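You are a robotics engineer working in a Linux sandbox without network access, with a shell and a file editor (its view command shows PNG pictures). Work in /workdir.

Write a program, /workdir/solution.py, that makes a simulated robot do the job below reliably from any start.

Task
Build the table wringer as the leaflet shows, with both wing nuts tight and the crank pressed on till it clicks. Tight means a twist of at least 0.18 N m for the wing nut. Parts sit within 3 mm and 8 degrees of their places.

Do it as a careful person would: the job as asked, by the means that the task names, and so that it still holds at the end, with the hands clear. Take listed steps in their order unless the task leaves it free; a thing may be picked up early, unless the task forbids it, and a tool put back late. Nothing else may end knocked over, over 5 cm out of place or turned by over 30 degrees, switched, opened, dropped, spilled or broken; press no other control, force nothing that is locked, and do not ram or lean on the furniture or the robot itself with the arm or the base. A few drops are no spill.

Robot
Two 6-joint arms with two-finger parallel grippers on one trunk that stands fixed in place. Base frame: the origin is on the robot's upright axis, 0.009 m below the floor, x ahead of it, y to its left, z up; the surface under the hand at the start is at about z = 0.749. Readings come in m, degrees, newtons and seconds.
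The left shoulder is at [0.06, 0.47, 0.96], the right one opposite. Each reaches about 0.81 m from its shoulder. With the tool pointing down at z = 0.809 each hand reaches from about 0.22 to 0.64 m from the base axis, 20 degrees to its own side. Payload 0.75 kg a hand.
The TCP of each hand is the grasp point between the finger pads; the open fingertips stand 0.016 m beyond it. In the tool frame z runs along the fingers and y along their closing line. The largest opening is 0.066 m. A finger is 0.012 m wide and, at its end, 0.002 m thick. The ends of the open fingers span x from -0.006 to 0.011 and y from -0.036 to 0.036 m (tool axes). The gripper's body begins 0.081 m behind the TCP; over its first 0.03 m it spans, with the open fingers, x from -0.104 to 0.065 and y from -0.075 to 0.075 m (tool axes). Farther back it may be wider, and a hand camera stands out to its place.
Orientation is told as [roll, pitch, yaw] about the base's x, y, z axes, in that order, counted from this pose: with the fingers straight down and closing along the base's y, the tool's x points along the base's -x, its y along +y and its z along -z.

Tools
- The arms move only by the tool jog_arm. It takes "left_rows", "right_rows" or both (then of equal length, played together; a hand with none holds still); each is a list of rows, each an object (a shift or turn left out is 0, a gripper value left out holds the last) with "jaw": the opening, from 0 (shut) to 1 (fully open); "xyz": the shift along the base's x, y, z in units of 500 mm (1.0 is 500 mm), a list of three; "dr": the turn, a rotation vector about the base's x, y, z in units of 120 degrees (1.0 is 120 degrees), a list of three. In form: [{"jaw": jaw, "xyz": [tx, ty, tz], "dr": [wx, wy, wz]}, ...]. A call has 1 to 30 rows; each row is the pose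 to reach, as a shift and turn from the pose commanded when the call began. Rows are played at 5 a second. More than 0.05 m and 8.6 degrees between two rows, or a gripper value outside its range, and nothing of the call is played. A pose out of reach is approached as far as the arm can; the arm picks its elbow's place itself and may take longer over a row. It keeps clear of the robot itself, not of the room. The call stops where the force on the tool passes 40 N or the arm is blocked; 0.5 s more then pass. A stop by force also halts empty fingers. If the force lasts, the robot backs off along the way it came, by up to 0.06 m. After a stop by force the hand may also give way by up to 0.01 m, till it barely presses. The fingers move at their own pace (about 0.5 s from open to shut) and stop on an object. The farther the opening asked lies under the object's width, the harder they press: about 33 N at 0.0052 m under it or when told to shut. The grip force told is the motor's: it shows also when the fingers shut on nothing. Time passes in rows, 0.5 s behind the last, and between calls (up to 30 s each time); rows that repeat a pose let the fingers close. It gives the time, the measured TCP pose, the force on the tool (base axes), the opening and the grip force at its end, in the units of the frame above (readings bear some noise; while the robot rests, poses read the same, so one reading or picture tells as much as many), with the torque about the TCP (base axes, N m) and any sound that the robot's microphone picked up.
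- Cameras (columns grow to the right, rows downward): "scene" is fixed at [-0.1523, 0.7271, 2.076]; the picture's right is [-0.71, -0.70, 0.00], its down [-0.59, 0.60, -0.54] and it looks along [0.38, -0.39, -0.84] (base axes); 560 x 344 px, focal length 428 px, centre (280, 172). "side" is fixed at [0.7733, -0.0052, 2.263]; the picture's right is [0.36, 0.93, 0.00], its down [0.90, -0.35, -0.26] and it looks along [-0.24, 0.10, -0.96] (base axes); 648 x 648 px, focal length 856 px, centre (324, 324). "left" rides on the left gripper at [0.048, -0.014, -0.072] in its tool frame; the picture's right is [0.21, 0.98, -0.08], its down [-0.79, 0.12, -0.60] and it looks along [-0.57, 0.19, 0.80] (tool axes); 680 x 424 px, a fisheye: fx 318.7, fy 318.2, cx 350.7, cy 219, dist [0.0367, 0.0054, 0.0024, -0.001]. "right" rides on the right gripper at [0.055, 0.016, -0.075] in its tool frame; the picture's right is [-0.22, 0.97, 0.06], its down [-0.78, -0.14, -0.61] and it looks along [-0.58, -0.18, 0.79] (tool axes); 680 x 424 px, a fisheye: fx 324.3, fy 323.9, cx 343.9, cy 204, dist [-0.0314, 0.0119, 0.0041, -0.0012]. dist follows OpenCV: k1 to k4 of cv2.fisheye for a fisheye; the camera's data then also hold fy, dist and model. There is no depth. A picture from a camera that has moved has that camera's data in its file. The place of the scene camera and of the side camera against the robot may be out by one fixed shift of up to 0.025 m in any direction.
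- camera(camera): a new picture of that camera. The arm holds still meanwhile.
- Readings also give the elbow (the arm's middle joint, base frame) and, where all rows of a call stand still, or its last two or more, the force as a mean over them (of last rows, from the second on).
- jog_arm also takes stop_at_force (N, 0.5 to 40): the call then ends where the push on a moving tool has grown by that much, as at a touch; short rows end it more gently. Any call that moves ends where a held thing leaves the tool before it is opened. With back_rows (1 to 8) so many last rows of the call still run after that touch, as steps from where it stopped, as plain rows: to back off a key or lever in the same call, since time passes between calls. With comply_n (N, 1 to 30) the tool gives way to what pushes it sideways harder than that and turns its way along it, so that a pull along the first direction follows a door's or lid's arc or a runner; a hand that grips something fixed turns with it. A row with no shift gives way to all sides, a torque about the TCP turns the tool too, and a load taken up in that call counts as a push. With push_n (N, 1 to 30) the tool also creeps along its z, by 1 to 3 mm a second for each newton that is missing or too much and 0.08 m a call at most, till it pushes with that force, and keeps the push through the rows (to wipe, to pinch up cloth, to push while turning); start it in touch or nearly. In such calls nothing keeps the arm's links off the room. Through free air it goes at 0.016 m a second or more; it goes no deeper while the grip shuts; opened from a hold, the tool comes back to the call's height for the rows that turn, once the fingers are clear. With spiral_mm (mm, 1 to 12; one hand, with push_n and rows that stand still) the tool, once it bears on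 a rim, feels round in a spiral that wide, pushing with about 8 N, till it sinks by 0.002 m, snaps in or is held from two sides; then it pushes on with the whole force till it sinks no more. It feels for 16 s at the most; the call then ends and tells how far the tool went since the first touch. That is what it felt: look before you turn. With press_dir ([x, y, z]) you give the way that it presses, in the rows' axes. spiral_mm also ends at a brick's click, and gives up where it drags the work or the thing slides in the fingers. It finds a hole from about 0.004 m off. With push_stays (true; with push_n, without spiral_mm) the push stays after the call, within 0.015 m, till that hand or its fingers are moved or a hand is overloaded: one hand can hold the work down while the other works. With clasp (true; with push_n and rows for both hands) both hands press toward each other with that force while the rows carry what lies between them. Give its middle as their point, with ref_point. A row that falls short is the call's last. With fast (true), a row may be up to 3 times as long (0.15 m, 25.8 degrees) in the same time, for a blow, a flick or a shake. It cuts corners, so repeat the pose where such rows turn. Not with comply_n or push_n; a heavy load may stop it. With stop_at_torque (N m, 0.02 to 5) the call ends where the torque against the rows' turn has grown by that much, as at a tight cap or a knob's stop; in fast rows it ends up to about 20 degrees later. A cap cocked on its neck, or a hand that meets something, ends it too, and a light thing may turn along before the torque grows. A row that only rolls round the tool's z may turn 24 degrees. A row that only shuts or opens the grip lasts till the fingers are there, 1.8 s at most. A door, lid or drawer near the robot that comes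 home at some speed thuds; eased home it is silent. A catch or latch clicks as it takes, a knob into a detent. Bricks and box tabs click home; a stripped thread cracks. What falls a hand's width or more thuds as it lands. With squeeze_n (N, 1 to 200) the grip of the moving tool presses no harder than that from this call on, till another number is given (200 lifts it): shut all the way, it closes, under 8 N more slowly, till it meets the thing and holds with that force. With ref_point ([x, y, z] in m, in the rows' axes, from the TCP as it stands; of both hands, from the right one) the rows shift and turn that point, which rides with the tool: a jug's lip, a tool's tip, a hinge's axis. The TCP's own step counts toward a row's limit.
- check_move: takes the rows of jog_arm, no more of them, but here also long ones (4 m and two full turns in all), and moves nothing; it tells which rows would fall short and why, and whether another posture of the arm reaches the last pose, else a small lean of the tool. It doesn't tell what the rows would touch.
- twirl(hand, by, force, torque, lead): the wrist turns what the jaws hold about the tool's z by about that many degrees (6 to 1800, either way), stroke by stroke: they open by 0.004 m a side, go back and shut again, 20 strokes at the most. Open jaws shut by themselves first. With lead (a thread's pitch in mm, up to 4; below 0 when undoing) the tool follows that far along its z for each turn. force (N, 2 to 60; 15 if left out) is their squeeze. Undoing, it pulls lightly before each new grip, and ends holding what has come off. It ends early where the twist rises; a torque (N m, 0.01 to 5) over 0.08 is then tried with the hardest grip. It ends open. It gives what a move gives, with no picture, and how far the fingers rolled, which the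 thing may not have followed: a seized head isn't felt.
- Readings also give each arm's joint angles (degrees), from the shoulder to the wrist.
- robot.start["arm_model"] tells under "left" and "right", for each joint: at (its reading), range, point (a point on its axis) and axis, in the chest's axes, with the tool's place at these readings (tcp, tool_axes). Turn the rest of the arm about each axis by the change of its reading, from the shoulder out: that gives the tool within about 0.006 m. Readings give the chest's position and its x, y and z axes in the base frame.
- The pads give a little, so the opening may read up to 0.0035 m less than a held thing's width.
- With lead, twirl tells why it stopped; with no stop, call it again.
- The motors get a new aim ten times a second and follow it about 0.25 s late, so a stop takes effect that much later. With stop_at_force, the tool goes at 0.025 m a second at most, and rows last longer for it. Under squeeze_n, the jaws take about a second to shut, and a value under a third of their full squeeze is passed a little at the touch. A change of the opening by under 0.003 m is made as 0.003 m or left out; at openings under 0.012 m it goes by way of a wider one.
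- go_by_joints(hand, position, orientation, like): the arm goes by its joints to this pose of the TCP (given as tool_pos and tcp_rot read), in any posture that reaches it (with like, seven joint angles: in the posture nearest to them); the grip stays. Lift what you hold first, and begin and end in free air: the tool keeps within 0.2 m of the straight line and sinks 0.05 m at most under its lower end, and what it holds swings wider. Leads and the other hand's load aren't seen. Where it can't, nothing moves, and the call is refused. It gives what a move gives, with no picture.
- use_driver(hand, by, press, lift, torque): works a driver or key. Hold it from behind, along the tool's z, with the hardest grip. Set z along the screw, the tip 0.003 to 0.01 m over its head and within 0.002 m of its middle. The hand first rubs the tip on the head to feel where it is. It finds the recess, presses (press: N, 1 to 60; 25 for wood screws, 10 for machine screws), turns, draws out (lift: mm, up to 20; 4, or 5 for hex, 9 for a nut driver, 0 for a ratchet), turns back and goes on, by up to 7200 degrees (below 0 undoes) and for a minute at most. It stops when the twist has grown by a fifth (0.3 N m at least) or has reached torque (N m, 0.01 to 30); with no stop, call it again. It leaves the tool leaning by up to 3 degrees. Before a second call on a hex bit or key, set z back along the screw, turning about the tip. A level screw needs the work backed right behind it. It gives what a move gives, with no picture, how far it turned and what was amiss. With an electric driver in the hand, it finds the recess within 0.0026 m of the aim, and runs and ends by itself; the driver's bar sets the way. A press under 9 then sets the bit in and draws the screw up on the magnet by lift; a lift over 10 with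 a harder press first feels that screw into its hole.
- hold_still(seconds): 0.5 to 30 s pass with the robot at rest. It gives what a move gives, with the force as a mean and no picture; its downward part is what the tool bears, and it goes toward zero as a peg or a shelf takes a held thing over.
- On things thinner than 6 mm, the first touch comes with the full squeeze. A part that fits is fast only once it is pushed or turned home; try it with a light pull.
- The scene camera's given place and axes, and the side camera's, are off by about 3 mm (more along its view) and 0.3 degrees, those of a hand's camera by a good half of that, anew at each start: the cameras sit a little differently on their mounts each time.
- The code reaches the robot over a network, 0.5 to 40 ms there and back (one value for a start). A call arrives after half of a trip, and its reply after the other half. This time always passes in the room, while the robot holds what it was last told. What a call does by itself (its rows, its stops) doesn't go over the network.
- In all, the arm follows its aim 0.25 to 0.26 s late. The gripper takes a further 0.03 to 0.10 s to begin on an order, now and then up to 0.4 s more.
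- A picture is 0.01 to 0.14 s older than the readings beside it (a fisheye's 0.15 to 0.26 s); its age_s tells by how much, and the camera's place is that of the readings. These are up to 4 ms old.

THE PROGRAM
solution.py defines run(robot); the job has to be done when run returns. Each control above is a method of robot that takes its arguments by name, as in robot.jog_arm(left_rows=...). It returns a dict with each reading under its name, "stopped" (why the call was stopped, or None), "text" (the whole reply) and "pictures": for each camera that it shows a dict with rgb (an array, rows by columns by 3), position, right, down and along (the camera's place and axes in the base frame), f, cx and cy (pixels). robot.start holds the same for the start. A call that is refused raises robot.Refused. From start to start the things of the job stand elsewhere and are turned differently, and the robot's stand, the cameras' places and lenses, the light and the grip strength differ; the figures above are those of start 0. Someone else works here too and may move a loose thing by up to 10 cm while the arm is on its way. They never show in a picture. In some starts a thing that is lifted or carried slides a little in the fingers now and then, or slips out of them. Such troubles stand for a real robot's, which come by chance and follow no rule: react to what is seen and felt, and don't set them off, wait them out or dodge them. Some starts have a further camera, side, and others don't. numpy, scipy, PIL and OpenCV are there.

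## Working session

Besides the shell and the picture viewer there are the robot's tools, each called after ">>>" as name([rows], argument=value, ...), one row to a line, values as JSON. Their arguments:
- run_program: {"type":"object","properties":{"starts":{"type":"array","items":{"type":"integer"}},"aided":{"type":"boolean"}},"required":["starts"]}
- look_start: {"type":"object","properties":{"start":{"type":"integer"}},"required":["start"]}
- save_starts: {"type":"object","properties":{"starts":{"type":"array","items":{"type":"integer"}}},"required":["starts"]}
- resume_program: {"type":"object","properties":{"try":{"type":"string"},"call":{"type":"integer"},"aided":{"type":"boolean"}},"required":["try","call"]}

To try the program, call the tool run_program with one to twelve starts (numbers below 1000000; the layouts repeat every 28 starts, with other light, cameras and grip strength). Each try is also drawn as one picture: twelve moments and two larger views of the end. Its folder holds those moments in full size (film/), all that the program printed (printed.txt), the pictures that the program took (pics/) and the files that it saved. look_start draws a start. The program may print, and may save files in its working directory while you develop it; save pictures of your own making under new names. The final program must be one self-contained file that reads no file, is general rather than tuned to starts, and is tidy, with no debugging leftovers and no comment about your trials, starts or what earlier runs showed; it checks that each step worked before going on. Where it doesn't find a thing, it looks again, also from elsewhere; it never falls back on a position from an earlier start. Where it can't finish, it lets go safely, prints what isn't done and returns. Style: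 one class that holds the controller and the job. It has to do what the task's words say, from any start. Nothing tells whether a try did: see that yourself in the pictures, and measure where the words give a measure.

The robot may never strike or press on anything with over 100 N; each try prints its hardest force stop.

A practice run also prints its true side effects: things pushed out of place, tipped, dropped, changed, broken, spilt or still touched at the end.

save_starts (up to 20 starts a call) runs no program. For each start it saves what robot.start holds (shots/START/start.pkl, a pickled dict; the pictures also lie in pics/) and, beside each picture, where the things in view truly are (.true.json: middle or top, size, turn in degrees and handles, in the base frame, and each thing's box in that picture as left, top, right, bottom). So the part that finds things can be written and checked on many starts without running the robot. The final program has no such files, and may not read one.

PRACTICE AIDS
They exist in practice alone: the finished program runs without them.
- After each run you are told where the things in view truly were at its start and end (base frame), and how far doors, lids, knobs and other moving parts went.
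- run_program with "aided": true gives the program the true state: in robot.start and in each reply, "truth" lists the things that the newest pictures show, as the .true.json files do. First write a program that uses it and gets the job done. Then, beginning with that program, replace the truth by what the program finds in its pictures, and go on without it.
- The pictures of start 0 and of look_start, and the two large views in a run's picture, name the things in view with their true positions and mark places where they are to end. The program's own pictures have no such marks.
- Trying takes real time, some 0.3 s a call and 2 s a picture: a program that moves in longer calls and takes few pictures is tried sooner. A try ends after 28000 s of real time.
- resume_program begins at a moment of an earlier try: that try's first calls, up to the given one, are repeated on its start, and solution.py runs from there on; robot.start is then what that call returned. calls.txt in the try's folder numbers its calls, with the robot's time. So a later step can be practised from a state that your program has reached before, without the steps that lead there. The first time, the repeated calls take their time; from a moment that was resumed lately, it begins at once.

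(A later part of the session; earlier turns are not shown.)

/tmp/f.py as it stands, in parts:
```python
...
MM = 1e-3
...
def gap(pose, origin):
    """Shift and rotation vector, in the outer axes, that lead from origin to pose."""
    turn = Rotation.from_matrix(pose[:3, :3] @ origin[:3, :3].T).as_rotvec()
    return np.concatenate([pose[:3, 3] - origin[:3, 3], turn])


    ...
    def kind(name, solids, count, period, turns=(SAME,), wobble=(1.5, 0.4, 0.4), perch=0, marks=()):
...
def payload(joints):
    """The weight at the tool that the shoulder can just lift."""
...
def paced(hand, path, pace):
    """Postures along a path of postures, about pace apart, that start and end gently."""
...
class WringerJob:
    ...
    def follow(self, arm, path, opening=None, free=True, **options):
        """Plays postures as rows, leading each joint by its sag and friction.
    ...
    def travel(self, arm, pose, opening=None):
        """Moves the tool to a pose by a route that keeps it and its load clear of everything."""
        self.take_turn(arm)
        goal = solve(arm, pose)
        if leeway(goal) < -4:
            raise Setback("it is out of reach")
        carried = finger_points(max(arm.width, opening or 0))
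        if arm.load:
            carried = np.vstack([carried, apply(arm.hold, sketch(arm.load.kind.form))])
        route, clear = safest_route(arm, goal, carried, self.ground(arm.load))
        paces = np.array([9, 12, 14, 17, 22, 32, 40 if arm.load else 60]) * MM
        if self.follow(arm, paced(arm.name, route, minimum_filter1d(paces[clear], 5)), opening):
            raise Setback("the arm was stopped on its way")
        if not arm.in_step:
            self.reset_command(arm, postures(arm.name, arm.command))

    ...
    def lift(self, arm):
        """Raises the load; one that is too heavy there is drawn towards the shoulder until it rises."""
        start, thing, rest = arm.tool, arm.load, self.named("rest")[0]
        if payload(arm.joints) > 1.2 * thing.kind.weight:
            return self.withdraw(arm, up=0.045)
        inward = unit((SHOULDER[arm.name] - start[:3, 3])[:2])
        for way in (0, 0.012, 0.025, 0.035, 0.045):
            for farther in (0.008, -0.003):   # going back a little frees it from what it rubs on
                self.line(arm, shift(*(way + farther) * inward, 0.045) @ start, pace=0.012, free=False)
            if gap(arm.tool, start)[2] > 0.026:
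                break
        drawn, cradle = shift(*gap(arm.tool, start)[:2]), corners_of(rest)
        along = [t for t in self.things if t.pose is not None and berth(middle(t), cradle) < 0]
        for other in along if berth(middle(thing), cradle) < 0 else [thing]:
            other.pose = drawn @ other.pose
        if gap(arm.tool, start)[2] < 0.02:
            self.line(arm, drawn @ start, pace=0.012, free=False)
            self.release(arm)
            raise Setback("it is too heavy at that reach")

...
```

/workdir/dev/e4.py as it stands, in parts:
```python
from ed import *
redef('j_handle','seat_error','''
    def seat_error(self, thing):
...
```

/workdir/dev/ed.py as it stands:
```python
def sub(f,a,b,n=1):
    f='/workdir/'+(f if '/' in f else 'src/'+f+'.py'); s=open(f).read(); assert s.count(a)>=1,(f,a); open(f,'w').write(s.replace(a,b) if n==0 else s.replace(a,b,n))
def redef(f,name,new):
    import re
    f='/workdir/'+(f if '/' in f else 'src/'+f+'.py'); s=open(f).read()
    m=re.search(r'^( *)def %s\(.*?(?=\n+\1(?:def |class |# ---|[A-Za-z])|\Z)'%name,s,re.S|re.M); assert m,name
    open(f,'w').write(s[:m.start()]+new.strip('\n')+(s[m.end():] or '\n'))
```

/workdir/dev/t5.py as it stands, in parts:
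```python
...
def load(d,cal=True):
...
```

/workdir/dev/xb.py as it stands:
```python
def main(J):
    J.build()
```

```bash
cd /workdir/dev; ./lo 074_start240 408 470 "^[A-Z]|frame frame|seated|lying"; grep -E "^ *(43[5-9]|44[0-4]) " ../runs/074_start240/moves.txt | sed 's/  */ /g'| cut -c1-230; ./lo 074_start251 431 470 "^[A-Z]|frame frame|seated|lying";  grep -E "^ *(43[7-9]|44[0-4]) " ../runs/074_start251/moves.txt | sed 's/  */ /g'| cut -c1-230; ./sb 074 | tr ';' '\n' | grep -vE "<|snap|built|^ *$" | cut -c1-100
```

```text
 0 0 == checkpoint find cpu 1
 408 608 SEAT beari [0.1 -0.1 -0.8 -0.3 0 1.9] [0.2 0 -0.5] tilt 0 yaw -78.0 z [0.81, 0.831]
 408 608 == checkpoint crea1 cpu 98
 408 608 LEG cream right cost 46.5 at [371.9 -44.5 774.3] tilt 43 [436.6 -104.5 769.2]
 416 626 grasp cream [0.2 0.1 -1.2 0.1 -0.2 0 ] 
 419 629 load cream s36 w34 n28 [-0.2 0 -0.2 0.1 -1 0 ] dw -0.6
 421 631 load cream s31 w30 n30 [0 0.1 0.1 0 0.1 -0.1] dw -0.6
 423 634 down cream [0.8 0.6 0.1 0.3 -0.4 -0.1] 
 425 639 slid cream [3.6 -4.7 0.1 0 0.8 0.1] 
 427 642 LEG cream left cost 34.2 at [455.6 57.5 769.2] tilt 20 seat
 434 656 grasp cream [0.6 1.2 -1.1 0 -0.1 0 ] 
 437 660 lift 6.1/6.1 cream [-0.2 2.2 34.3 0.9 0.7 -0.1] 
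 438 660 load cream s17 w17 n80 [-0.1 0 -0.2 0 -0.4 0 ] dw -0.6
 439 662 STOP jog_arm stopped in row 5 (left hand): the arm was blocked; the commanded pose is now the measured one
 439 662 SETBACK the arm was stopped on its way [advance>insert>travel]
 442 668 STOP jog_arm stopped in row 6 (left hand): the arm was blocked; the commanded pose is now the measured one
 447 679 down cream [-1.2 -0.3 -0.7 0 0.3 -0.2] 
 449 682 LEG cream left cost 8.7 at [606.7 345.5 769.2] tilt 20 seat
 455 688 grasp cream [-0.2 -1.8 0.1 -0.4 -0.3 0.1] 
 458 692 lift 6.9/6.1 cream [-1.8 -1.1 38.3 0.1 1.1 -0.2] 
 459 692 load cream s17 w18 n87 [-0.3 0 -0.6 0 -0.4 0.1] dw -0.6
 461 697 load cream s32 w24 n82 [0.8 0 -0.2 0 0.2 -0.1] dw -0.6
 461 697 lineup cream [-1 -0.5 10.9 0 0.1 0 ] 
 463 698 load cream s34 w23 n83 [0.3 0 -0.1 0 -0.1 0 ] dw -0.6
 463 698 lineup cream [-1.9 -0.2 -0.9 0 -0.1 0.3] 
 464 701 lower 87 cream [-0.5 -1.5 -1.5 0 0.2 0 ] 
 465 704 lower -1 cream [0.9 0.4 1.4 0.2 -0.1 0 ] 
 469 709 SEAT cream [-0.5 0.6 -0.5 0 0 -0.1] [-0.4 -0.3 0.4] tilt 90 yaw -169.0 z [0.808, 0.858]
436 line lift 6 dq [ 0. -6.3 1.9 0.5 4.3 -0.6] eq [ 0.1 1.8 0.6 -0. -0.3 0.1] err [ -7.2 1.2 -19.9 -0. 2. 0.1] sag [ 0. 1. 0.2 -0.2 0.4 0.2] q [-45.2 39.6 84.2 -2.6 37.7 53.7] lag [ 0.1 33.8 3.5 -4.1 -0.9 3.9] left False
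437 line lift 3 dq [-0.1 0.1 -4.1 0.2 2. -0.3] eq [ 0.1 0.8 0.5 0.1 -0.2 0.2] err [ -4.7 1.4 -10.7 0.1 1.2 -0.1] sag [ 0. 1. 0.2 -0.2 0.4 0.2] q [-45.2 40.5 80.7 -2.4 39.5 53.6] lag [ 0.7 11. 12.3 -3.5 0.5 5.5] left False
439 travel insert 20 dq [ 45.4 -35.8 22.8 -10.6 30.4 29.8] eq [-45.3 35.7 -29.6 11.2 -15.4 -30.6] err [ 9. -349.6 -136. 5.5 -6.8 -16.9] sag [ 0. 1. 0.2 -0.2 0.4 0.2] q [-45.1 40.5 73.9 -1.5 54.4 52.6] lag [ 0.2 9.6 2.3 -1.8 4. 2.1
442 travel put_down 21 dq [ 36.7 4.8 -1.9 -10.4 0.3 6.7] eq [-36.7 -4.9 -8.2 10.5 16.9 -7.2] err [-117. -296. 79.3 9.4 2. -35.7] sag [ 0. 1. 0.2 -0.2 0.4 0.2] q [-45.1 40.4 63.8 -1.3 71.6 52. ] lag [ 0.2 9.6 2.3 -1.8 4. 2.1] left 
444 travel put_down 19 dq [ 36.7 4.9 7.6 -10.4 -16.2 7.2] eq [ 0.4 0.9 0.7 0. -0.5 0.3] err [ -5. 3.9 -11.8 0.1 1.1 0.2] sag [ 0.3 1.7 0.8 -0.2 0. 0.5] q [ -8.1 46.2 72.7 -11.8 54.3 59.5] lag [ 2.8 11.8 4.9 0.6 1.3 3.8] left True
 0 0 == checkpoint find cpu 1
 431 631 SEAT beari [0.1 0.1 -0.2 0.2 0.3 0.3] [-0.5 -1.8 0.1] tilt 0 yaw 55.0 z [0.801, 0.821]
 431 631 == checkpoint crea1 cpu 96
 431 631 LEG cream left cost 16.3 at [407.8 -28 765.4] tilt 33 [556.9 557.6 764.1]
 437 643 grasp cream [0.1 -0.4 0.1 0 -0.1 -0.3] 
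 440 647 lift 5.8/5.1 cream [0.2 0.9 37.4 0.9 0.6 -0.6] 
 441 647 load cream s37 w35 n65 [0.2 0.1 0.3 0 -0.3 -0.1] dw -0.6
 442 649 STOP jog_arm stopped in row 6 (left hand): the arm was blocked; the commanded pose is now the measured one
 442 649 SETBACK the arm was stopped on its way [advance>put_down>travel]
 448 659 down cream [-0.2 -0.1 0.2 -0.3 0.5 -0.1] 
 450 661 LEG cream left cost 1.4 at [461.6 102.9 764.1] tilt 14 seat
 455 668 grasp cream [0.7 0.5 1.2 0 0 0.2] 
 458 671 load cream s40 w38 n92 [0.4 0 0.1 0 -0.3 0.2] dw -0.6
 460 677 load cream s31 w31 n95 [0.1 0.1 0.3 0 -0.1 0 ] dw -0.6
 460 677 lineup cream [-0.6 1 14.2 0 0 0.1] 
 462 679 load cream s32 w32 n95 [0.1 0.1 0.1 0 -0.1 0 ] dw -0.6
 462 679 lineup cream [0.2 0.1 0.7 0 0.1 0 ] 
 463 682 lower 81 cream [0.8 -1.4 0.4 -0.2 -0.3 -0.1] 
 464 684 lower -1 cream [2 -0.5 2.2 0.1 -0.4 -0.3] 
 468 689 SEAT cream [1.7 -0.3 -0.9 0 0.2 0 ] [0.2 -1.2 0.7] tilt 90 yaw -35.0 z [0.8, 0.846]
 470 692 SEAT cream [1.1 -0.7 -0.2 0 -0.2 -0.1] [0.2 -1.2 0.7] tilt 90 yaw -35.0 z [0.8, 0.846]
437 line grasp 1 dq [-0.3 0.3 -0.2 0.1 -0.3 -0.7] eq [ 0.1 -0.1 -0.1 -0. 0.2 0.4] err [ 0.2 1. 0.9 0.1 -0.1 -0.3] sag [-0. 1.1 0.4 0.3 -0. -0.1] q [-48.3 45.8 83.4 -37.8 27.1 88.3] lag [2.4 3.4 7.9 1.4 3.3 3.8] left False
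439 line lift 6 dq [ 0.1 -6.5 2.5 4.8 3.3 -5.3] eq [0.2 1.5 0.4 0.1 0.4 0.4] err [ -7.2 1.6 -17.9 0.1 2.1 -0.4] sag [-0. 1.1 0.4 0.3 -0. -0.1] q [-48. 40.9 86.2 -33.4 30.7 83.8] lag [ 0.6 32.3 3. 1.8 2.2 3.7] left False
440 line lift 3 dq [-0.3 0.3 -3.8 1.7 1. -2.5] eq [0.2 0.6 0.1 0.1 0.6 0.5] err [-3.5 1.1 -7.6 0.2 1. -0.6] sag [-0. 1.1 0.4 0.3 -0. -0.1] q [-48.1 41.8 82.4 -31.6 32.2 81.9] lag [ 2.8 10.5 9. 1.8 3.8 5.1] left False
442 travel put_down 28 dq [70.5 -5. 11.9 -9.4 14.9 18.7] eq [-69.6 2.3 -15.5 17.5 -2.7 -28.9] err [-347.6 -460.4 44.6 2.7 -8.3 -52.5] sag [-0. 1.1 0.4 0.3 -0. -0.1] q [-47.3 39. 79. -23.5 44.2 71.6] lag [-0.2 10.7 3.9 3.1 -0.3 -1.
== 074_start232
 99 it has moved [clear_away>advance>grasp]
 453 it has moved [fit_part>advance>grasp]
== 074_start234
 419 it has moved [fit_part>advance>grasp]
== 074_start239
 67 STOP the force on the tool pas
 67 it is not held as it should be [clear_away>advance>check_load](+1)
 606 it sits askew in the fingers [advance>start_nut>check_wings]
 718 its thread does not catch [fit_part>advance>start_nut]
== 074_start240
 210 STOP the force on the tool pas
 439 STOP the arm was blocked
 the 
 439 the arm was stopped on its way [advance>insert>travel]
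 442 STOP the arm was blocked
 the 
== 074_start248
 265 it does not sit right [persist>fit_part]
 377 STOP the held thing left the t
 377 it has slipped out of the fingers [line>follow>follow]
 565 STOP the held thing left the t
 565 it has slipped out of the fingers [withdraw>follow>follow]
 739 it is not held as it should be [fit_part>advance>check_load]
 748 it has moved [fit_part>advance>grasp]
 973 STOP the force on the tool pas
== 074_start251
 186 STOP the held thing left the t
 189 it has slipped out of the fingers [push>follow>follow]
 442 STOP the arm was blocked
 the 
 442 the arm was stopped on its way [advance>put_down>travel]
== 074_start255
```

```bash
cd /workdir/dev; python - <<'E'
from ed import *
sub('g_move','''        paces = np.array([9, 12, 14, 17, 22, 32, 40 if arm.load else 60]) * MM
        if self.follow(arm, paced(arm.name, route, minimum_filter1d(paces[clear], 5)), opening):''','''        paces = np.array([9, 12, 14, 17, 22, 32, 40 if arm.load else 60])[clear] * MM
        if arm.load:   # a labouring shoulder rises slowly
            paces[(payload(route[1:]) < 1.3 * arm.load.kind.weight) & (np.diff(route[:, 1]) < -0.3)] = 6 * MM
        if self.follow(arm, paced(arm.name, route, minimum_filter1d(paces, 5)), opening):''')
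sub('j_handle','''            if gap(arm.tool, start)[2] > 0.026:
''','''            if gap(arm.tool, start)[2] > 0.026 and payload(arm.joints) > 1.1 * thing.kind.weight:
''')
E
python final.py /tmp/f.py; ./mk dev/harness.py dev/xb.py; ./lo 074_start240 200 214 "^[A-Z]"; ./lo 074_start239 58 72 "^[A-Z]"
```

```text
3001 lines
no doc: __init__
 0 0 == checkpoint find cpu 1
 203 306 frame frame s48 w47 n483 [0.2 4.6 1.6 0.1 -0.1 -0.7] 
 203 306 pulled frame [-3.1 -1.3 0 0 0 -3.9] 
 203 306 LEG wing left cost 22.8 at [353.5 487.9 756.6] tilt 30 [538.4 38.4 750.6]
 205 314 lying wing s37 w37 n66 [2.5 -0.3 -1.5 2 -1.1 0.8] 
 207 316 lying wing s39 w38 n80 [0.1 -0.2 -1.5 2.4 -1.5 -0.2] 
 209 318 grasp wing [-0.1 2.7 1.4 -0.3 -0.1 0.7] 
 210 319 STOP jog_arm stopped in row 1 (left hand): the force on the tool passed its limit at 50 N (the readings are from after the stop); the commanded pose is now the measured one
 212 320 load wing s51 w52 n61 [1.7 0.2 1.5 0.4 -0.8 -2.5] dw -1.9
 0 0 == checkpoint find cpu 0
 58 101 ends 0.42 frame [0 0 0 0 0 0.] 
 58 101 ends -0.57 bar [0 0 0 0 0 0.] 
 58 101 ends -0.37 cream [0 0 0 0 0 0.] 
 58 101 == checkpoint plac cpu 31
 58 101 LEG wing left cost 8.6 at [350 317.7 742.6] tilt 29 [359.3 112.7 737.5]
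 61 112 lying wing s39 w38 n66 [0.4 0.8 -0.5 1.8 1.2 0 ] 
 63 114 lying wing s38 w38 n64 [0.5 0.2 -0.1 2.9 3.3 0 ] 
 65 116 grasp wing [2.5 1.3 1.7 -0.6 -0.4 0.2] 
 67 118 STOP jog_arm stopped in row 2 (left hand): the force on the tool passed its limit at 40 N (the readings are from after the stop); the commanded pose is now the measured one
 67 118 SETBACK it is not held as it should be [clear_away>advance>check_load]
```

>>> run_program(starts=[268,252,253,256,258,261,270], aided=true)

```text
start 268: the program ran to its end; ended at 1952 s after 1253 calls; force stops 1, the hardest at 51 N; side effects: none; picture: runs/075_start268/film.png
truly, at the start (base frame, m): green wringer frame middle [0.579, -0.034, 0.855], turned -99.0 degrees; white drip pan middle [0.471, 0.206, 0.756], turned 9.0 degrees; wooden bearing block middle [0.323, -0.422, 0.757], turned 145.0 degrees; wooden bearing block middle [0.255, -0.254, 0.757], turned -84.0 degrees; brass pressure block middle [0.449, -0.015, 0.771], turned -107.0 degrees; brass pressure block middle [0.299, -0.343, 0.771], turned -110.0 degrees; red rubber buffer middle [0.331, -0.287, 0.757], turned -130.0 degrees; red rubber buffer middle [0.494, -0.253, 0.757], turned 18.0 degrees; cream drive roller middle [0.371, -0.045, 0.774], turned -16.0 degrees; grey top roller middle [0.301, -0.011, 0.774], turned 164.0 degrees; green top bar middle [0.56, 0.37, 0.754], turned -11.0 degrees; wing nut middle [0.603, 0.445, 0.754], turned -100.0 degrees; wing nut middle [0.341, 0.321, 0.754], turned -65.0 degrees; green wringer crank middle [0.449, -0.362, 0.76], turned -2.0 degrees; wooden roller rest middle [0.339, -0.022, 0.762], turned -106.0 degrees
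truly, at the end (base frame, m): green wringer frame middle [0.453, 0.456, 0.855], turned -85.0 degrees; white drip pan middle [0.454, 0.458, 0.765], turned -85.0 degrees; wooden bearing block middle [0.438, 0.597, 0.82], turned -85.0 degrees; wooden bearing block middle [0.466, 0.314, 0.82], turned -85.0 degrees; brass pressure block middle [0.44, 0.597, 0.901], turned -85.0 degrees; brass pressure block middle [0.467, 0.314, 0.901], turned -85.0 degrees; red rubber buffer middle [0.44, 0.597, 0.925], turned -27.0 degrees; red rubber buffer middle [0.467, 0.314, 0.924], turned -54.0 degrees; cream drive roller middle [0.453, 0.444, 0.833], turned -175.0 degrees; grey top roller middle [0.454, 0.457, 0.874], turned 5.0 degrees; green top bar middle [0.453, 0.456, 0.944], turned -84.0 degrees; wing nut middle [0.462, 0.6, 0.962], turned 4.0 degrees; wing nut middle [0.489, 0.317, 0.962], turned 141.0 degrees; green wringer crank middle [0.472, 0.245, 0.804], turned 6.0 degrees

start 252: the program ran to its end; ended at 1455 s after 897 calls; force stops 1, the hardest at 61 N; side effects: none; picture: runs/075_start252/film.png
truly, at the start (base frame, m): green wringer frame middle [0.581, 0.189, 0.851], turned 168.0 degrees; white drip pan middle [0.541, 0.43, 0.758], turned 36.0 degrees; wooden bearing block middle [0.249, -0.233, 0.759], turned 80.0 degrees; wooden bearing block middle [0.466, -0.202, 0.759], turned 179.0 degrees; brass pressure block middle [0.308, -0.094, 0.772], turned -63.0 degrees; brass pressure block middle [0.36, -0.154, 0.772], turned 35.0 degrees; red rubber buffer middle [0.314, 0.351, 0.758], turned 101.0 degrees; red rubber buffer middle [0.427, -0.075, 0.758], turned 125.0 degrees; cream drive roller middle [0.346, 0.115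, 0.775], turned -11.0 degrees; grey top roller middle [0.275, 0.13, 0.775], turned 178.0 degrees; green top bar middle [0.425, 0.601, 0.756], turned 13.0 degrees; wing nut middle [0.33, -0.216, 0.756], turned -71.0 degrees; wing nut middle [0.413, 0.302, 0.756], turned 124.0 degrees; green wringer crank middle [0.591, -0.187, 0.762], turned -12.0 degrees; wooden roller rest middle [0.312, 0.128, 0.763], turned -92.0 degrees
truly, at the end (base frame, m): green wringer frame middle [0.445, 0.408, 0.851], turned 139.0 degrees; white drip pan middle [0.446, 0.408, 0.766], turned -41.0 degrees; wooden bearing block middle [0.344, 0.497, 0.818], turned 139.0 degrees; wooden bearing block middle [0.545, 0.319, 0.818], turned 139.0 degrees; brass pressure block middle [0.343, 0.497, 0.894], turned -41.0 degrees; brass pressure block middle [0.545, 0.319, 0.894], turned 139.0 degrees; red rubber buffer middle [0.545, 0.32, 0.917], turned 15.0 degrees; red rubber buffer middle [0.344, 0.497, 0.917], turned 128.0 degrees; cream drive roller middle [0.437, 0.416, 0.83], turned -131.0 degrees; grey top roller middle [0.444, 0.407, 0.869], turned 49.0 degrees; green top bar middle [0.445, 0.41, 0.935], turned 139.0 degrees; wing nut middle [0.531, 0.303, 0.952], turned -46.0 degrees; wing nut middle [0.33, 0.481, 0.952], turned -22.0 degrees; green wringer crank middle [0.294, 0.54, 0.803], turned -131.0 degrees

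start 253: the program ran to its end; ended at 1641 s after 1046 calls; force stops 0; side effects: none; picture: runs/075_start253/film.png
truly, at the start (base frame, m): green wringer frame middle [0.621, 0.173, 0.849], turned 155.0 degrees; white drip pan middle [0.483, 0.386, 0.753], turned -11.0 degrees; wooden bearing block middle [0.334, -0.34, 0.754], turned -3.0 degrees; wooden bearing block middle [0.676, 0.407, 0.754], turned 45.0 degrees; brass pressure block middle [0.549, -0.062, 0.767], turned 63.0 degrees; brass pressure block middle [0.357, -0.109, 0.767], turned 26.0 degrees; red rubber buffer middle [0.482, -0.33, 0.754], turned 1.0 degrees; red rubber buffer middle [0.335, -0.292, 0.754], turned 37.0 degrees; cream drive roller middle [0.4, 0.098, 0.767], turned -30.0 degrees; grey top roller middle [0.326, 0.128, 0.77], turned 174.0 degrees; green top bar middle [0.645, 0.535, 0.751], turned 3.0 degrees; wing nut middle [0.508, 0.633, 0.751], turned -102.0 degrees; wing nut middle [0.512, -0.136, 0.751], turned 160.0 degrees; green wringer crank middle [0.49, -0.215, 0.757], turned -12.0 degrees; wooden roller rest middle [0.364, 0.124, 0.758], turned -96.0 degrees
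truly, at the end (base frame, m): green wringer frame middle [0.459, 0.469, 0.849], turned 75.0 degrees; white drip pan middle [0.461, 0.47, 0.761], turned -105.0 degrees; wooden bearing block middle [0.494, 0.604, 0.815], turned 75.0 degrees; wooden bearing block middle [0.424, 0.336, 0.816], turned 75.0 degrees; brass pressure block middle [0.494, 0.604, 0.894], turned 75.0 degrees; brass pressure block middle [0.424, 0.336, 0.894], turned 75.0 degrees; red rubber buffer middle [0.493, 0.604, 0.917], turned -159.0 degrees; cream drive roller middle [0.463, 0.482, 0.828], turned 165.0 degrees; grey top roller middle [0.459, 0.469, 0.868], turned -15.0 degrees; green top bar middle [0.459, 0.471, 0.936], turned 75.0 degrees; wing nut middle [0.403, 0.341, 0.954], turned 14.0 degrees; wing nut middle [0.473, 0.609, 0.954], turned 54.0 degrees; green wringer crank middle [0.504, 0.672, 0.801], turned 165.0 degrees

start 256: the program ran to its end; ended at 1802 s after 1151 calls; force stops 0; side effects: none; picture: runs/075_start256/film.png
truly, at the start (base frame, m): green wringer frame middle [0.671, 0.38, 0.838], turned 38.0 degrees; white drip pan middle [0.517, 0.603, 0.74], turned 7.0 degrees; wooden bearing block middle [0.285, 0.605, 0.741], turned -100.0 degrees; wooden bearing block middle [0.224, -0.041, 0.741], turned -157.0 degrees; brass pressure block middle [0.303, 0.091, 0.755], turned -118.0 degrees; brass pressure block middle [0.345, -0.087, 0.755], turned -84.0 degrees; red rubber buffer middle [0.56, -0.172, 0.741], turned -136.0 degrees; red rubber buffer middle [0.57, 0.145, 0.741], turned 105.0 degrees; cream drive roller middle [0.397, 0.303, 0.758], turned -7.0 degrees; grey top roller middle [0.325, 0.324, 0.758], turned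 173.0 degrees; green top bar middle [0.415, 0.741, 0.738], turned 7.0 degrees; wing nut middle [0.514, 0.82, 0.739], turned -131.0 degrees; wing nut middle [0.549, 0.063, 0.739], turned -14.0 degrees; green wringer crank middle [0.424, -0.024, 0.744], turned 4.0 degrees; wooden roller rest middle [0.363, 0.32, 0.746], turned -97.0 degrees; wringer leaflet middle [0.748, -0.042, 0.857], turned -101.0 degrees
truly, at the end (base frame, m): green wringer frame middle [0.562, 0.411, 0.838], turned 86.0 degrees; white drip pan middle [0.564, 0.411, 0.749], turned 86.0 degrees; wooden bearing block middle [0.573, 0.551, 0.803], turned 86.0 degrees; wooden bearing block middle [0.552, 0.273, 0.803], turned -94.0 degrees; brass pressure block middle [0.573, 0.551, 0.882], turned -94.0 degrees; brass pressure block middle [0.552, 0.273, 0.882], turned 86.0 degrees; red rubber buffer middle [0.553, 0.273, 0.906], turned -140.0 degrees; red rubber buffer middle [0.574, 0.551, 0.906], turned -64.0 degrees; cream drive roller middle [0.564, 0.423, 0.815], turned -4.0 degrees; grey top roller middle [0.561, 0.412, 0.856], turned -4.0 degrees; green top bar middle [0.563, 0.411, 0.924], turned 86.0 degrees; wing nut middle [0.53, 0.274, 0.942], turned 87.0 degrees; wing nut middle [0.55, 0.552, 0.942], turned 107.0 degrees; green wringer crank middle [0.575, 0.619, 0.787], turned 176.0 degrees; wooden roller rest middle [0.36, 0.323, 0.746], turned -97.0 degrees; pink conditioner flask middle [0.451, -0.716, 0.802], turned -94.0 degrees

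start 258: the program ran to its end; ended at 1803 s after 1153 calls; force stops 1, the hardest at 61 N; side effects: none; picture: runs/075_start258/film.png
truly, at the start (base frame, m): green wringer frame middle [0.471, 0.085, 0.854], turned -102.0 degrees; white drip pan middle [0.445, 0.329, 0.756], turned -1.0 degrees; wooden bearing block middle [0.549, -0.183, 0.757], turned -94.0 degrees; wooden bearing block middle [0.411, -0.159, 0.757], turned -117.0 degrees; brass pressure block middle [0.31, -0.291, 0.771], turned -155.0 degrees; brass pressure block middle [0.627, 0.029, 0.771], turned -151.0 degrees; red rubber buffer middle [0.403, -0.331, 0.757], turned 166.0 degrees; red rubber buffer middle [0.264, -0.184, 0.757], turned 101.0 degrees; cream drive roller middle [0.331, 0.034, 0.774], turned 178.0 degrees; grey top roller middle [0.257, 0.05, 0.774], turned -2.0 degrees; green top bar middle [0.385, 0.549, 0.754], turned 17.0 degrees; wing nut middle [0.593, 0.422, 0.754], turned -98.0 degrees; wing nut middle [0.345, 0.245, 0.754], turned -76.0 degrees; green wringer crank middle [0.505, -0.299, 0.76], turned 22.0 degrees; wooden roller rest middle [0.293, 0.048, 0.761], turned -92.0 degrees
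truly, at the end (base frame, m): green wringer frame middle [0.451, 0.289, 0.854], turned -97.0 degrees; white drip pan middle [0.451, 0.288, 0.765], turned 84.0 degrees; wooden bearing block middle [0.468, 0.429, 0.819], turned 83.0 degrees; wooden bearing block middle [0.435, 0.15, 0.819], turned 83.0 degrees; brass pressure block middle [0.436, 0.15, 0.899], turned -97.0 degrees; brass pressure block middle [0.468, 0.429, 0.899], turned 83.0 degrees; red rubber buffer middle [0.437, 0.151, 0.922], turned -37.0 degrees; red rubber buffer middle [0.469, 0.429, 0.922], turned -67.0 degrees; cream drive roller middle [0.451, 0.278, 0.832], turned 173.0 degrees; grey top roller middle [0.451, 0.29, 0.873], turned 173.0 degrees; green top bar middle [0.452, 0.288, 0.941], turned -97.0 degrees; wing nut middle [0.49, 0.426, 0.959], turned -99.0 degrees; wing nut middle [0.457, 0.147, 0.959], turned 138.0 degrees; green wringer crank middle [0.433, 0.082, 0.804], turned -7.0 degrees

start 261: the program ran to its end; ended at 2678 s after 1816 calls; force stops 0; side effects: none; picture: runs/075_start261/film.png
truly, at the start (base frame, m): green wringer frame middle [0.53, -0.019, 0.858], turned -72.0 degrees; white drip pan middle [0.511, 0.291, 0.758], turned 62.0 degrees; wooden bearing block middle [0.292, -0.316, 0.759], turned 88.0 degrees; wooden bearing block middle [0.339, 0.52, 0.759], turned -94.0 degrees; brass pressure block middle [0.322, -0.403, 0.773], turned -134.0 degrees; brass pressure block middle [0.626, -0.267, 0.773], turned -107.0 degrees; red rubber buffer middle [0.231, 0.563, 0.758], turned -106.0 degrees; red rubber buffer middle [0.306, -0.167, 0.758], turned 141.0 degrees; cream drive roller middle [0.369, 0.101, 0.776],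 turned 5.0 degrees; grey top roller middle [0.292, 0.108, 0.776], turned -175.0 degrees; green top bar middle [0.458, 0.445, 0.756], turned 15.0 degrees; wing nut middle [0.306, -0.109, 0.756], turned -177.0 degrees; wing nut middle [0.34, -0.202, 0.756], turned -73.0 degrees; green wringer crank middle [0.487, -0.282, 0.762], turned 11.0 degrees; wooden roller rest middle [0.331, 0.111, 0.763], turned -85.0 degrees
truly, at the end (base frame, m): green wringer frame middle [0.489, 0.477, 0.858], turned -73.0 degrees; white drip pan middle [0.491, 0.476, 0.766], turned -73.0 degrees; wooden bearing block middle [0.448, 0.615, 0.823], turned 107.0 degrees; wooden bearing block middle [0.531, 0.338, 0.823], turned 107.0 degrees; brass pressure block middle [0.447, 0.614, 0.905], turned -73.0 degrees; brass pressure block middle [0.532, 0.338, 0.905], turned 107.0 degrees; red rubber buffer middle [0.532, 0.339, 0.929], turned 98.0 degrees; red rubber buffer middle [0.447, 0.614, 0.929], turned -96.0 degrees; cream drive roller middle [0.494, 0.464, 0.835], turned 17.0 degrees; grey top roller middle [0.488, 0.477, 0.878], turned -163.0 degrees; green top bar middle [0.488, 0.476, 0.948], turned -73.0 degrees; wing nut middle [0.553, 0.345, 0.967], turned -40.0 degrees; wing nut middle [0.46, 0.6, 0.967], turned 1.0 degrees; green wringer crank middle [0.487, -0.282, 0.762], turned 11.0 degrees

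start 270: the program ran to its end; ended at 1423 s after 874 calls; force stops 0; side effects: none; picture: runs/075_start270/film.png
truly, at the start (base frame, m): green wringer frame middle [0.494, 0.28, 0.851], turned -97.0 degrees; white drip pan middle [0.484, 0.575, 0.75], turned -168.0 degrees; wooden bearing block middle [0.274, 0.091, 0.751], turned 131.0 degrees; wooden bearing block middle [0.405, -0.104, 0.751], turned 22.0 degrees; brass pressure block middle [0.24, -0.049, 0.765], turned -94.0 degrees; brass pressure block middle [0.28, -0.129, 0.765], turned 94.0 degrees; red rubber buffer middle [0.471, 0.08, 0.751], turned -109.0 degrees; red rubber buffer middle [0.254, 0.687, 0.751], turned 79.0 degrees; cream drive roller middle [0.345, 0.321, 0.765], turned -32.0 degrees; grey top roller middle [0.251, 0.331, 0.768], turned 175.0 degrees; green top bar middle [0.553, 0.719, 0.748], turned -11.0 degrees; wing nut middle [0.366, 0.272, 0.748], turned 167.0 degrees; wing nut middle [0.25, 0.041, 0.748], turned -97.0 degrees; green wringer crank middle [0.383, 0.041, 0.755], turned 9.0 degrees; wooden roller rest middle [0.291, 0.327, 0.756], turned -95.0 degrees; wringer leaflet middle [0.68, 0.018, 0.879], turned -100.0 degrees
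truly, at the end (base frame, m): green wringer frame middle [0.495, 0.317, 0.851], turned -103.0 degrees; white drip pan middle [0.496, 0.316, 0.759], turned -103.0 degrees; wooden bearing block middle [0.527, 0.458, 0.816], turned -103.0 degrees; wooden bearing block middle [0.462, 0.175, 0.816], turned 77.0 degrees; brass pressure block middle [0.463, 0.175, 0.898], turned 77.0 degrees; brass pressure block middle [0.527, 0.458, 0.898], turned 77.0 degrees; red rubber buffer middle [0.527, 0.458, 0.922], turned 18.0 degrees; red rubber buffer middle [0.462, 0.175, 0.922], turned -164.0 degrees; cream drive roller middle [0.491, 0.306, 0.828], turned -13.0 degrees; grey top roller middle [0.496, 0.317, 0.871], turned 167.0 degrees; green top bar middle [0.496, 0.318, 0.941], turned -103.0 degrees; wing nut middle [0.55, 0.453, 0.96], turned 87.0 degrees; wing nut middle [0.485, 0.171, 0.96], turned 59.0 degrees; green wringer crank middle [0.446, 0.107, 0.799], turned -12.0 degrees; wooden roller rest middle [0.29, 0.327, 0.756], turned -95.0 degrees; pink conditioner flask middle [0.384, -0.741, 0.812], turned -95.0 degrees
```

```bash
cd /workdir/dev; python fin.py 075; tail -qn1 ../runs/075*/printed.txt | cut -c1-100; ./sb 075 | tr ';' '\n' | grep -vE "snap|built|^ *$" | cut -c1-100; for s in 268 252 258; do grep -B2 "STOP.*limit" ../runs/075_start$s/out.txt | sed 's/  */ /g' | cut -c1-140; done
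```

```text
075_start252 pan 1.5 bea 0.8 bea 1.1 cre 1.0 gre 1.8 bra 2.6[ 0.8  1.  -2.2] bra 2.4[ 0.7  0.3 -2.2] buf 0.8 buf 1.6 bar 2.0 win 0.9 win 1.0 cra 1.3
075_start253 pan 2.3[ 1.5 -1.7  0.6] bea 1.3 bea 1.0 cre 1.5 gre 0.6 bra 1.8 bra 1.8 buf 1.5 buf 2.0 bar 2.1 win 0.6 win 0.6 cra 0.1
075_start256 pan 2.5[ 0.2 -2.   1.5] bea 1.2 bea 1.1 cre 1.1 gre 1.5 bra 1.9 bra 1.8 buf 1.8 buf 1.8 bar 1.0 win 0.5 win 0.7 cra 0.6
075_start258 pan 1.7 bea 0.9 bea 1.2 cre 2.0 gre 1.0 bra 2.1 bra 1.7 buf 2.9[-1.6  2.3 -0.8] buf 1.9 bar 1.4 win 0.5 win 0.7 cra 2.7[-2.7  0.   0. ]
075_start261 pan 2.4[1.5 1.6 0.9] bea 0.7 bea 0.7 cre 1.5 gre 1.0 bra 2.0 bra 2.0 buf 1.6 buf 1.6 bar 1.4 win 0.5 win 24.1[ 18.4 -15.5  -0. ] cra 509.6[509.6   0.    0. ]
075_start268 pan 2.5[-1.9  1.2  1.2] bea 1.4 bea 1.2 cre 1.4 gre 1.6 bra 1.5 bra 1.7 buf 1.2 buf 1.0 bar 0.6 win 0.5 win 0.7 cra 1.1
075_start270 pan 1.6 bea 0.9 bea 0.6 cre 2.0 gre 1.1 bra 1.8 bra 1.8 buf 1.1 buf 1.0 bar 1.5 win 0.9 win 0.7 cra 1.9
== 075_start252
 60 <plac>
 68 STOP the force on the tool pas
 69 it is not held as it should be [clear_away>advance>check_load]
 79 it is not where it was [advance>grasp>see_lying]
 729 <cran1>
 849 <cent>
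 897 <end>
== 075_start253
 465 <bras1>
 485 it has moved [fit_part>advance>grasp]
 632 <wing1>
 657 it sits askew in the fingers [advance>start_nut>check_wings]
 892 <cran1>
 980 <cent>
 1046 <end>
== 075_start256
 61 <plac>
 120 it has just moved [clear_away>advance>grasp]
 124 it is not where it was [advance>grasp>see_lying]
 166 STOP the held thing left the t
 169 it has slipped out of the fingers [push>follow>follow]
 182 STOP the held thing left the t
 182 it has slipped out of the fingers [travel>follow>follow]
 197 STOP the held thing left the t
 197 it has slipped out of the fingers [withdraw>follow>follow]
 297 <bear-1>
 307 STOP the held thing left the t
 307 it has slipped out of the fingers [travel>follow>follow]
 670 <wing-1>
 674 it is out of reach [advance>grasp>line]
 699 STOP the held thing left the t
 699 thud
 699 it has slipped out of the fingers [travel>follow>follow]
 723 it has moved [fit_part>advance>grasp]
 735 STOP the held thing left the t
 735 thud
 735 it has slipped out of the fingers [travel>follow>follow]
 881 <cran1>
 906 STOP the held thing left the t
 906 it has slipped out of the fingers [travel>follow>follow]
 922 it is not seen at its seat [fit_part>press_crank>seat_error]
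 992 <cent>
 1151 <end>
== 075_start258
 445 <bras1>
 471 STOP the held thing left the t
 471 it has slipped out of the fingers [withdraw>follow>follow]
 632 <wing1>
 640 it sits askew in the fingers [advance>start_nut>check_wings]
 649 it has moved [fit_part>advance>grasp]
 690 it sits askew in the fingers [advance>start_nut>check_wings]
 798 <wing-1>
 815 its thread does not catch [fit_part>advance>start_nut]
 920 STOP the arm was blocked (hand
 921 the fingers missed its boss [persist>fit_part>tighten]
 937 STOP the arm was blocked (hand
 937 the fingers missed its boss [persist>fit_part>tighten]
 952 <cran1>
 1039 STOP the force on the tool pas
 1043 <cent>
 1153 <end>
== 075_start261
 60 <plac>
 263 STOP the arm was blocked
 the 
 624 <wing1>
 699 the fingers missed its boss [persist>fit_part>tighten]
 783 <wing-1>
 803 it has moved [fit_part>advance>grasp]
 820 STOP the held thing left the t
 820 it has slipped out of the fingers [line>follow>follow]
 826 it is not on its stud [persist>fit_part>tighten]
 862 no hand can get at it [persist>fit_part]
 935 it is nowhere to be seen [persist>fit_part>search_again](+3)
 1165 no hand can get at it [persist>fit_part]
 1233 it is nowhere to be seen [persist>fit_part>search_again]
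 1243 no hand can get at it [persist>fit_part](+3)
 1371 it is nowhere to be seen [persist>fit_part>search_again]
 1389 no hand can get at it [persist>fit_part]
 1458 it is nowhere to be seen [persist>fit_part>search_again](+1)
 1547 no hand can get at it [persist>fit_part](+2)
 1659 it is nowhere to be seen [persist>fit_part>search_again](+2)
 1813 no hand can get at it [persist>fit_part]
 Stopped at wing nut: no hand can get at it
 1816 <end>
== 075_start268
 60 <plac>
 137 STOP the held thing left the t
 140 it has slipped out of the fingers [push>follow>follow]
 370 <pan1>
 405 STOP the force on the tool pas
 499 <crea1>
 535 STOP the held thing left the t
 535 it has slipped out of the fingers [withdraw>follow>follow]
 594 <grey1>
 603 STOP the held thing left the t
 603 it has slipped out of the fingers [withdraw>follow>follow]
 1085 <cran1>
 1186 <cent>
 1253 <end>
== 075_start270
 387 <wing1>
 426 STOP the held thing left the t
 426 it has slipped out of the fingers [withdraw>follow>follow]
 563 <wing-1>
 571 it is not held as it should be [fit_part>advance>check_load]
 718 <cran1>
 813 <cent>
 874 <end>
 403 597 panpath pan [-8.8 -3.5 14.8 -3.9 1.7 -0.1] 
 404 598 panpath pan [-9.2 -2.2 8.4 -3.6 1.8 -0. ] 
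 405 600 STOP jog_arm stopped in row 5 (left hand): the force on the tool passed its limit at 51 N (the readings are from after the stop); t
 65 132 lying wing s39 w41 n72 [ 0.2 -0.5 -1.6 2.7 -1.4 -0.4] 
 67 134 grasp wing [-0.1 0.8 2.2 0.1 -0.4 -0.6] 
 68 135 STOP jog_arm stopped in row 1 (left hand): the force on the tool passed its limit at 61 N (the readings are from after the stop); th
1036 1571 clamp at frame [-0.6 -1.9 -0.8 -0.5 -0.1 0.6] T eng 18.1 yz [ 6.3 -27.8] tilt 91 cream -6.4 grey -5.0
1037 1573 clamp at frame [-0.4 -6.2 -0.4 -0.2 -0.4 0.7] T eng 18.1 yz [ 7.3 -27.8] tilt 91 cream -6.5 grey -5.1
1039 1575 STOP jog_arm stopped in row 1 (left hand): the force on the tool passed its limit at 61 N (the readings are from after the stop); 
```

```bash
cd /workdir/dev; ./lo 075_start261 812 866 "^[A-Z]|frame frame"; ./nz 075_start261 815 1816 nut | tail -8; ./tl 075_start261 818 826 830 ; ls ../runs/075_start261/v08[1-6]*; sed -n 95,247p ../src/f_find.py
```

```text
 0 0 == checkpoint find cpu 1
 812 1232 grasp wing [1.6 0.6 0.1 -0.1 -0.1 0.2] 
 815 1234 load wing s19 w14 n85 [0.5 0.2 -0.7 -0.3 -3.6 1.3] dw -2.7
 817 1241 load wing s19 w14 n85 [0.2 0.2 -0.5 -0.2 -0.6 0.9] dw -2.7
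 817 1241 lineup wing [0.3 0.6 14.5 -1 0 0 ] 
 819 1242 load wing s26 w23 n85 [0.2 0.3 -0.6 -0.3 -1.1 1.1] dw -2.7
 819 1242 lineup wing [-0.1 0.2 -0.9 -1.5 -0.3 0 ] 
 820 1246 STOP jog_arm stopped in row 9 (left hand): the held thing left the tool; the commanded pose is now the measured one
 820 1246 SETBACK it has slipped out of the fingers [line>follow>follow]
 826 1254 nut wing s8 w9 n110 [-1.4 0 -1 0 0 63 ] 
 826 1254 SETBACK it is not on its stud [persist>fit_part>tighten]
 862 1319 SETBACK no hand can get at it [persist>fit_part]
815 [553 345 967] yaw -40.0 tilt 0 foot 0
815 [352  40 800] yaw -107.0 tilt 37 foot -177
816 [467 618 997] yaw -3.0 tilt 14 foot 26
818 [467 618 982] yaw -3.0 tilt 14 foot 10
819 [467 618 981] yaw -3.0 tilt 14 foot 10
820 [462 625 990] yaw -5.0 tilt 121 foot 11
822 [460 609 969] yaw 1.0 tilt 39 foot -7
823 [460 600 967] yaw 1.0 tilt 0 foot 0
../runs/075_start261/v0815.jpg
../runs/075_start261/v0817.jpg
../runs/075_start261/v0819.jpg
../runs/075_start261/v0826.jpg
    """The middling colour of the table in a camera's views."""
    spots, found = grid(0.02, plot[2, 3]), []
    spots = spots[within(spots, plot)]
    for view in views:
        pixels, shown = unhidden(view, spots[norm(spots - view.pose[:3, 3]) < 0.6], ())
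        found.append(sample(colours(view.rgb), pixels)[shown > 0])
    found = np.vstack(found)
    return np.median(found[norm((found - np.median(found, 0)) * [3, 3, 1]) < 0.5], 0)


def find_clutter(views, spots, plot, others):
    """Things on the table that are not of the kit, each taken for a tall drum."""
    plan, shown = mosaic(views, spots, others)
    shown &= within(spots, plot @ shift(0.04), -0.03)
    covered = np.uint8(shown & (plan[..., 0] < np.median(plan[shown][:, 0]) - 0.6))
    rims = cv2.findContours(covered, cv2.RETR_EXTERNAL, cv2.CHAIN_APPROX_SIMPLE)[0]
    cv2.drawContours(covered, rims, -1, 1, cv2.FILLED)
    depth, drums = cv2.distanceTransform(covered, cv2.DIST_L2, 5) * norm(spots[0, 1] - spots[0, 0]), []
    while depth.max() > 0.03:
        spot, radius = spots[np.unravel_index(depth.argmax(), depth.shape)], depth.max() + 0.005
        form = shape([lathe((0, 0, 0), 2, [(0, radius / MM), (90, radius / MM)], "black")], 1.0, 10)
        kind = Record(name="clutter", form=form, small=False, marks=None)
        drums.append(Record(kind=kind, pose=shift(*spot)))
        depth[norm(spots - spot) < radius + 0.03] = 0
    return drums


def unhidden(view, points, others):
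    """Pixels of points, and one for each that the view shows, else zero."""
    back = inv(view.pose)
    seen = apply(back, points)
    pixels = project(view.lens, seen)
    shown = sample(view.clear, pixels) > 0.9
    bodies = [(form, back @ pose) for form, pose in others]
    shown[shown] = cast_all(bodies, unit(seen[shown]))[0] > norm(seen[shown])
    return pixels, shown.astype(np.float32)


def bare_field(view, plot, plane, others):
    """One for each pixel that shows the table, or a level plane over it, past the other bodies."""
    height, width = view.clear.shape
    beams = rays(view.lens, np.dstack(np.meshgrid(np.arange(1.5, width, 4), np.arange(1.5, height, 4))))
    beams, eye = beams @ view.pose[:3, :3].T, view.pose[:3, 3]
    floor = eye + beams * (plane - eye[2]) / np.minimum(beams[..., 2:], -0.05)
    return cv2.resize(unhidden(view, floor, others)[1] * within(floor, plot, 0), (width, height))


def busy_spots(views, spots, plot, others):
    """The spots of a grid that show edges running all ways, as small parts do; plainest first."""
    total, weights, plane = 0.0, 0.02, spots[0, 0, 2]
    for view in views:
        eye = view.pose[:3, 3]
        free = cv2.erode(bare_field(view, plot, plane, others), np.ones((7, 7))) > 0.9
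        image = np.log(blur(view.rgb.astype(np.float32), 1) + 20)
        gy, gx = np.gradient(image, axis=(0, 1))
        gain = free / (norm(gx) ** 2 + norm(gy) ** 2 + 0.008)
        size = 0.011 * view.lens.fx / (eye[2] - plane + 0.05)
        xx, yy, xy = (blur((a * b).sum(2) * gain, size) for a, b in ((gx, gx), (gy, gy), (gx, gy)))
        pixels, shown = unhidden(view, spots + [0, 0, 0.01], others)
        weight = blur(shown, 1.5) ** 2 * (0.4 / norm(spots - eye)) ** 4
        total = total + weight * sample(xx + yy - np.hypot(xx - yy, 2 * xy), pixels)
        weights = weights + weight
    score = total / weights
    peaks = (score == cv2.dilate(score, np.ones((9, 9)))) & (score > 0.02)
    return spots[peaks][np.argsort(-score[peaks])]


def shading(form, pose, eye, beams):
    """Four layers that a shape's picture is made of: its top, itself, its shadow and the ground."""
    beams, size = beams.reshape(-1, 3) @ pose[:3, :3], beams.shape[:2]
    far, higher = (cast(form, apply(inv(pose), eye + [0, 0, up]), beams)[0].reshape(size)
                   for up in (0, 1e-4))
    top, whole = (blur(np.float32(mask), 0.8) for mask in (higher > far + 0.9e-4, far < 9))
    return np.array([top, whole, blur(whole, 3) * (1 - whole), np.ones_like(whole)])


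def resemblance(view, kind, lies, spot, others):
    """How much of what a view shows round a spot a small kind explains, in each lie and yaw."""
    size, slide, step = 38, 13, 1.7 * MM
    eye, centre, wide = view.pose[:3, 3], spot + [0, 0, 0.012], (size + 2 * slide,) * 2
    across = unit(np.cross(centre - eye, [1, 0, 0]))
    axes = np.array([across, np.cross(unit(centre - eye), across)]) * step
    beams = unit(centre + (np.dstack(np.indices(wide)) - (wide[0] - 1) / 2) @ axes - eye)
    pixels, weight = unhidden(view, eye + beams * (spot[2] - eye[2]) / beams[..., 2:], others)
    weight = cv2.erode(weight, np.ones((3, 3)))
    patch = np.moveaxis(sample(colours(view.rgb, 1.2), pixels) * [3, 3, 1], 2, 0)
    patch -= [blur(layer * weight, 16) / (blur(weight, 16) + 1e-6) for layer in patch]   # broad shadows

    def slid(layers, images):
        sums = np.fft.irfft2(np.fft.rfft2(layers, wide).conj() * np.fft.rfft2(images * weight))
        return np.moveaxis(sums[..., :2 * slide + 1, :2 * slide + 1], (-2, -1), (0, 1))

    variance = slid(np.ones((size, size)), np.square(patch).sum(0)) + 0.004 * size ** 2
    finds, odds = [], odds_at(view, pixels, kind.form.paints[0])
    for lie in kind.lies[:lies]:
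        period = kind.period if abs(lie[2, 2]) > 0.99 else 360
        for yaw in range(0, period * int((weight * odds).sum() > 15), 15):
            pose = shift(*spot) @ rz(yaw) @ lie
            layers = shading(kind.form, pose, eye, beams[slide:-slide, slide:-slide])
            shared = slid(layers[:, None], patch)
            factors = np.linalg.solve(slid(layers[:, None] * layers, 1) + np.eye(4), shared)
            score = ((factors * shared).sum((2, 3)) / variance
                     * np.sqrt(0.01 + np.abs(slid(layers[1], odds)) / layers[1].sum()))
            beam = centre + (np.array(divmod(score.argmax(), 2 * slide + 1)) - slide) @ axes - eye
            place = eye + beam * (centre[2] - eye[2]) / beam[2]
            finds.append(Record(kind=kind, lie=lie, pose=shift(*(place - centre)) @ pose, score=score.max()))
    return sorted(finds, key=lambda found: -found.score)


def scan(view, form, poses, reach=0.014):
    """Slides a shape's outline, in each of some poses, over a view; gives the best places first."""
    eye, centre = view.pose[:3, 3], apply(poses[0], form.centre)
    slide, half = (int(view.lens.fx * size / norm(centre - eye)) for size in (reach, 1.2 * form.radius))
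    origin = project(view.lens, apply(inv(view.pose), centre))
    patch = origin + np.dstack(np.indices((2 * (slide + half) + 1,) * 2)) - slide - half
    shown, finds = {}, []
    for pose in poses:
        edge, total = edges_in(view, form, pose, ()), np.zeros((2 * slide + 1,) * 2, np.float32)
        ways = np.round(np.degrees(np.arctan2(*edge.normals.T[::-1])) / 20) % 18 * 20
        corners = np.clip(edge.pixels - origin + half + 0.5, 0, 2 * half).astype(int)
        for (x, y), key in zip(corners, zip(ways, *edge.paints)):
            if key not in shown:
                point = Record(normals=rz(key[0])[None, :2, 0], paints=np.array(key[1:])[:, None])
                shown[key] = support(view, point, patch, 1.2)
            total += shown[key][x:x + len(total), y:y + len(total)]
        pixel = origin + divmod(total.argmax(), len(total)) - slide
        beam = view.pose[:3, :3] @ rays(view.lens, pixel)
        place = eye + beam * (centre[2] - eye[2]) / beam[2]
        finds.append(Record(pose=shift(*place - centre) @ pose, score=total.max() / (len(ways) + 5)))
    return sorted(finds, key=lambda found: -found.score)


def identify(view, kinds, lies, spot, others):
    """The small things that may lie near a spot of a close view, the likeliest first."""
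    guesses, finds = [], []
    for kind in kinds:
        near = resemblance(view, kind, lies, spot, others)
        if near and norm((middle(near[0]) - spot)[:2]) > 0.016:
            near = resemblance(view, kind, lies, np.append(middle(near[0])[:2], spot[2]), others)
        guesses += near
    least = 0.3 * max((guess.score for guess in guesses), default=0)
    for kind, lie in ((kind, lie) for kind in kinds for lie in kind.lies[:lies]):
        likely = [guess for guess in guesses if guess.lie is lie and guess.score > least]
        if not likely:
            continue
        yaws = np.arange(0, kind.period if abs(lie[2, 2]) > 0.99 else 360, 4)
        scanned = scan(view, kind.form, likely[0].pose @ inv(lie) @ rz(yaws) @ lie)
        fits = [track(view, lying(kind, guess.pose, 2.5, 7), others, 375) for guess in likely[:2]]
        fits += [fit([view], lying(kind, guess.pose, 2, 4), others, reaches=(3, 2, 2))
                 for guess in scanned[:4]]
        weight = likely[0].score ** 0.5 * (1 if lie is kind.lies[0] or kind.name == "wing nut" else 0.8)
        finds += [Record(kind=kind, pose=found.pose, score=weight * merit(found) / 2) for found in fits]
    return sorted(finds, key=lambda found: -found.score)[ WARN:0@0.006] global loadsave.cpp:275 findDecoder imread_('/workdir/runs/075_start261/v0818.jpg'): can't open/read file: check file path/integrity
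[ WARN:0@0.011] global loadsave.cpp:275 findDecoder imread_('/workdir/runs/075_start261/v0830.jpg'): can't open/read file: check file path/integrity
Traceback (most recent call last):
  File "/workdir/dev/./tl", line 7, in <module>
    while len(ims)%c: ims.append(ims[0]*0)
                                 ~~~~~~^~
TypeError: unsupported operand type(s) for *: 'NoneType' and 'int'
```

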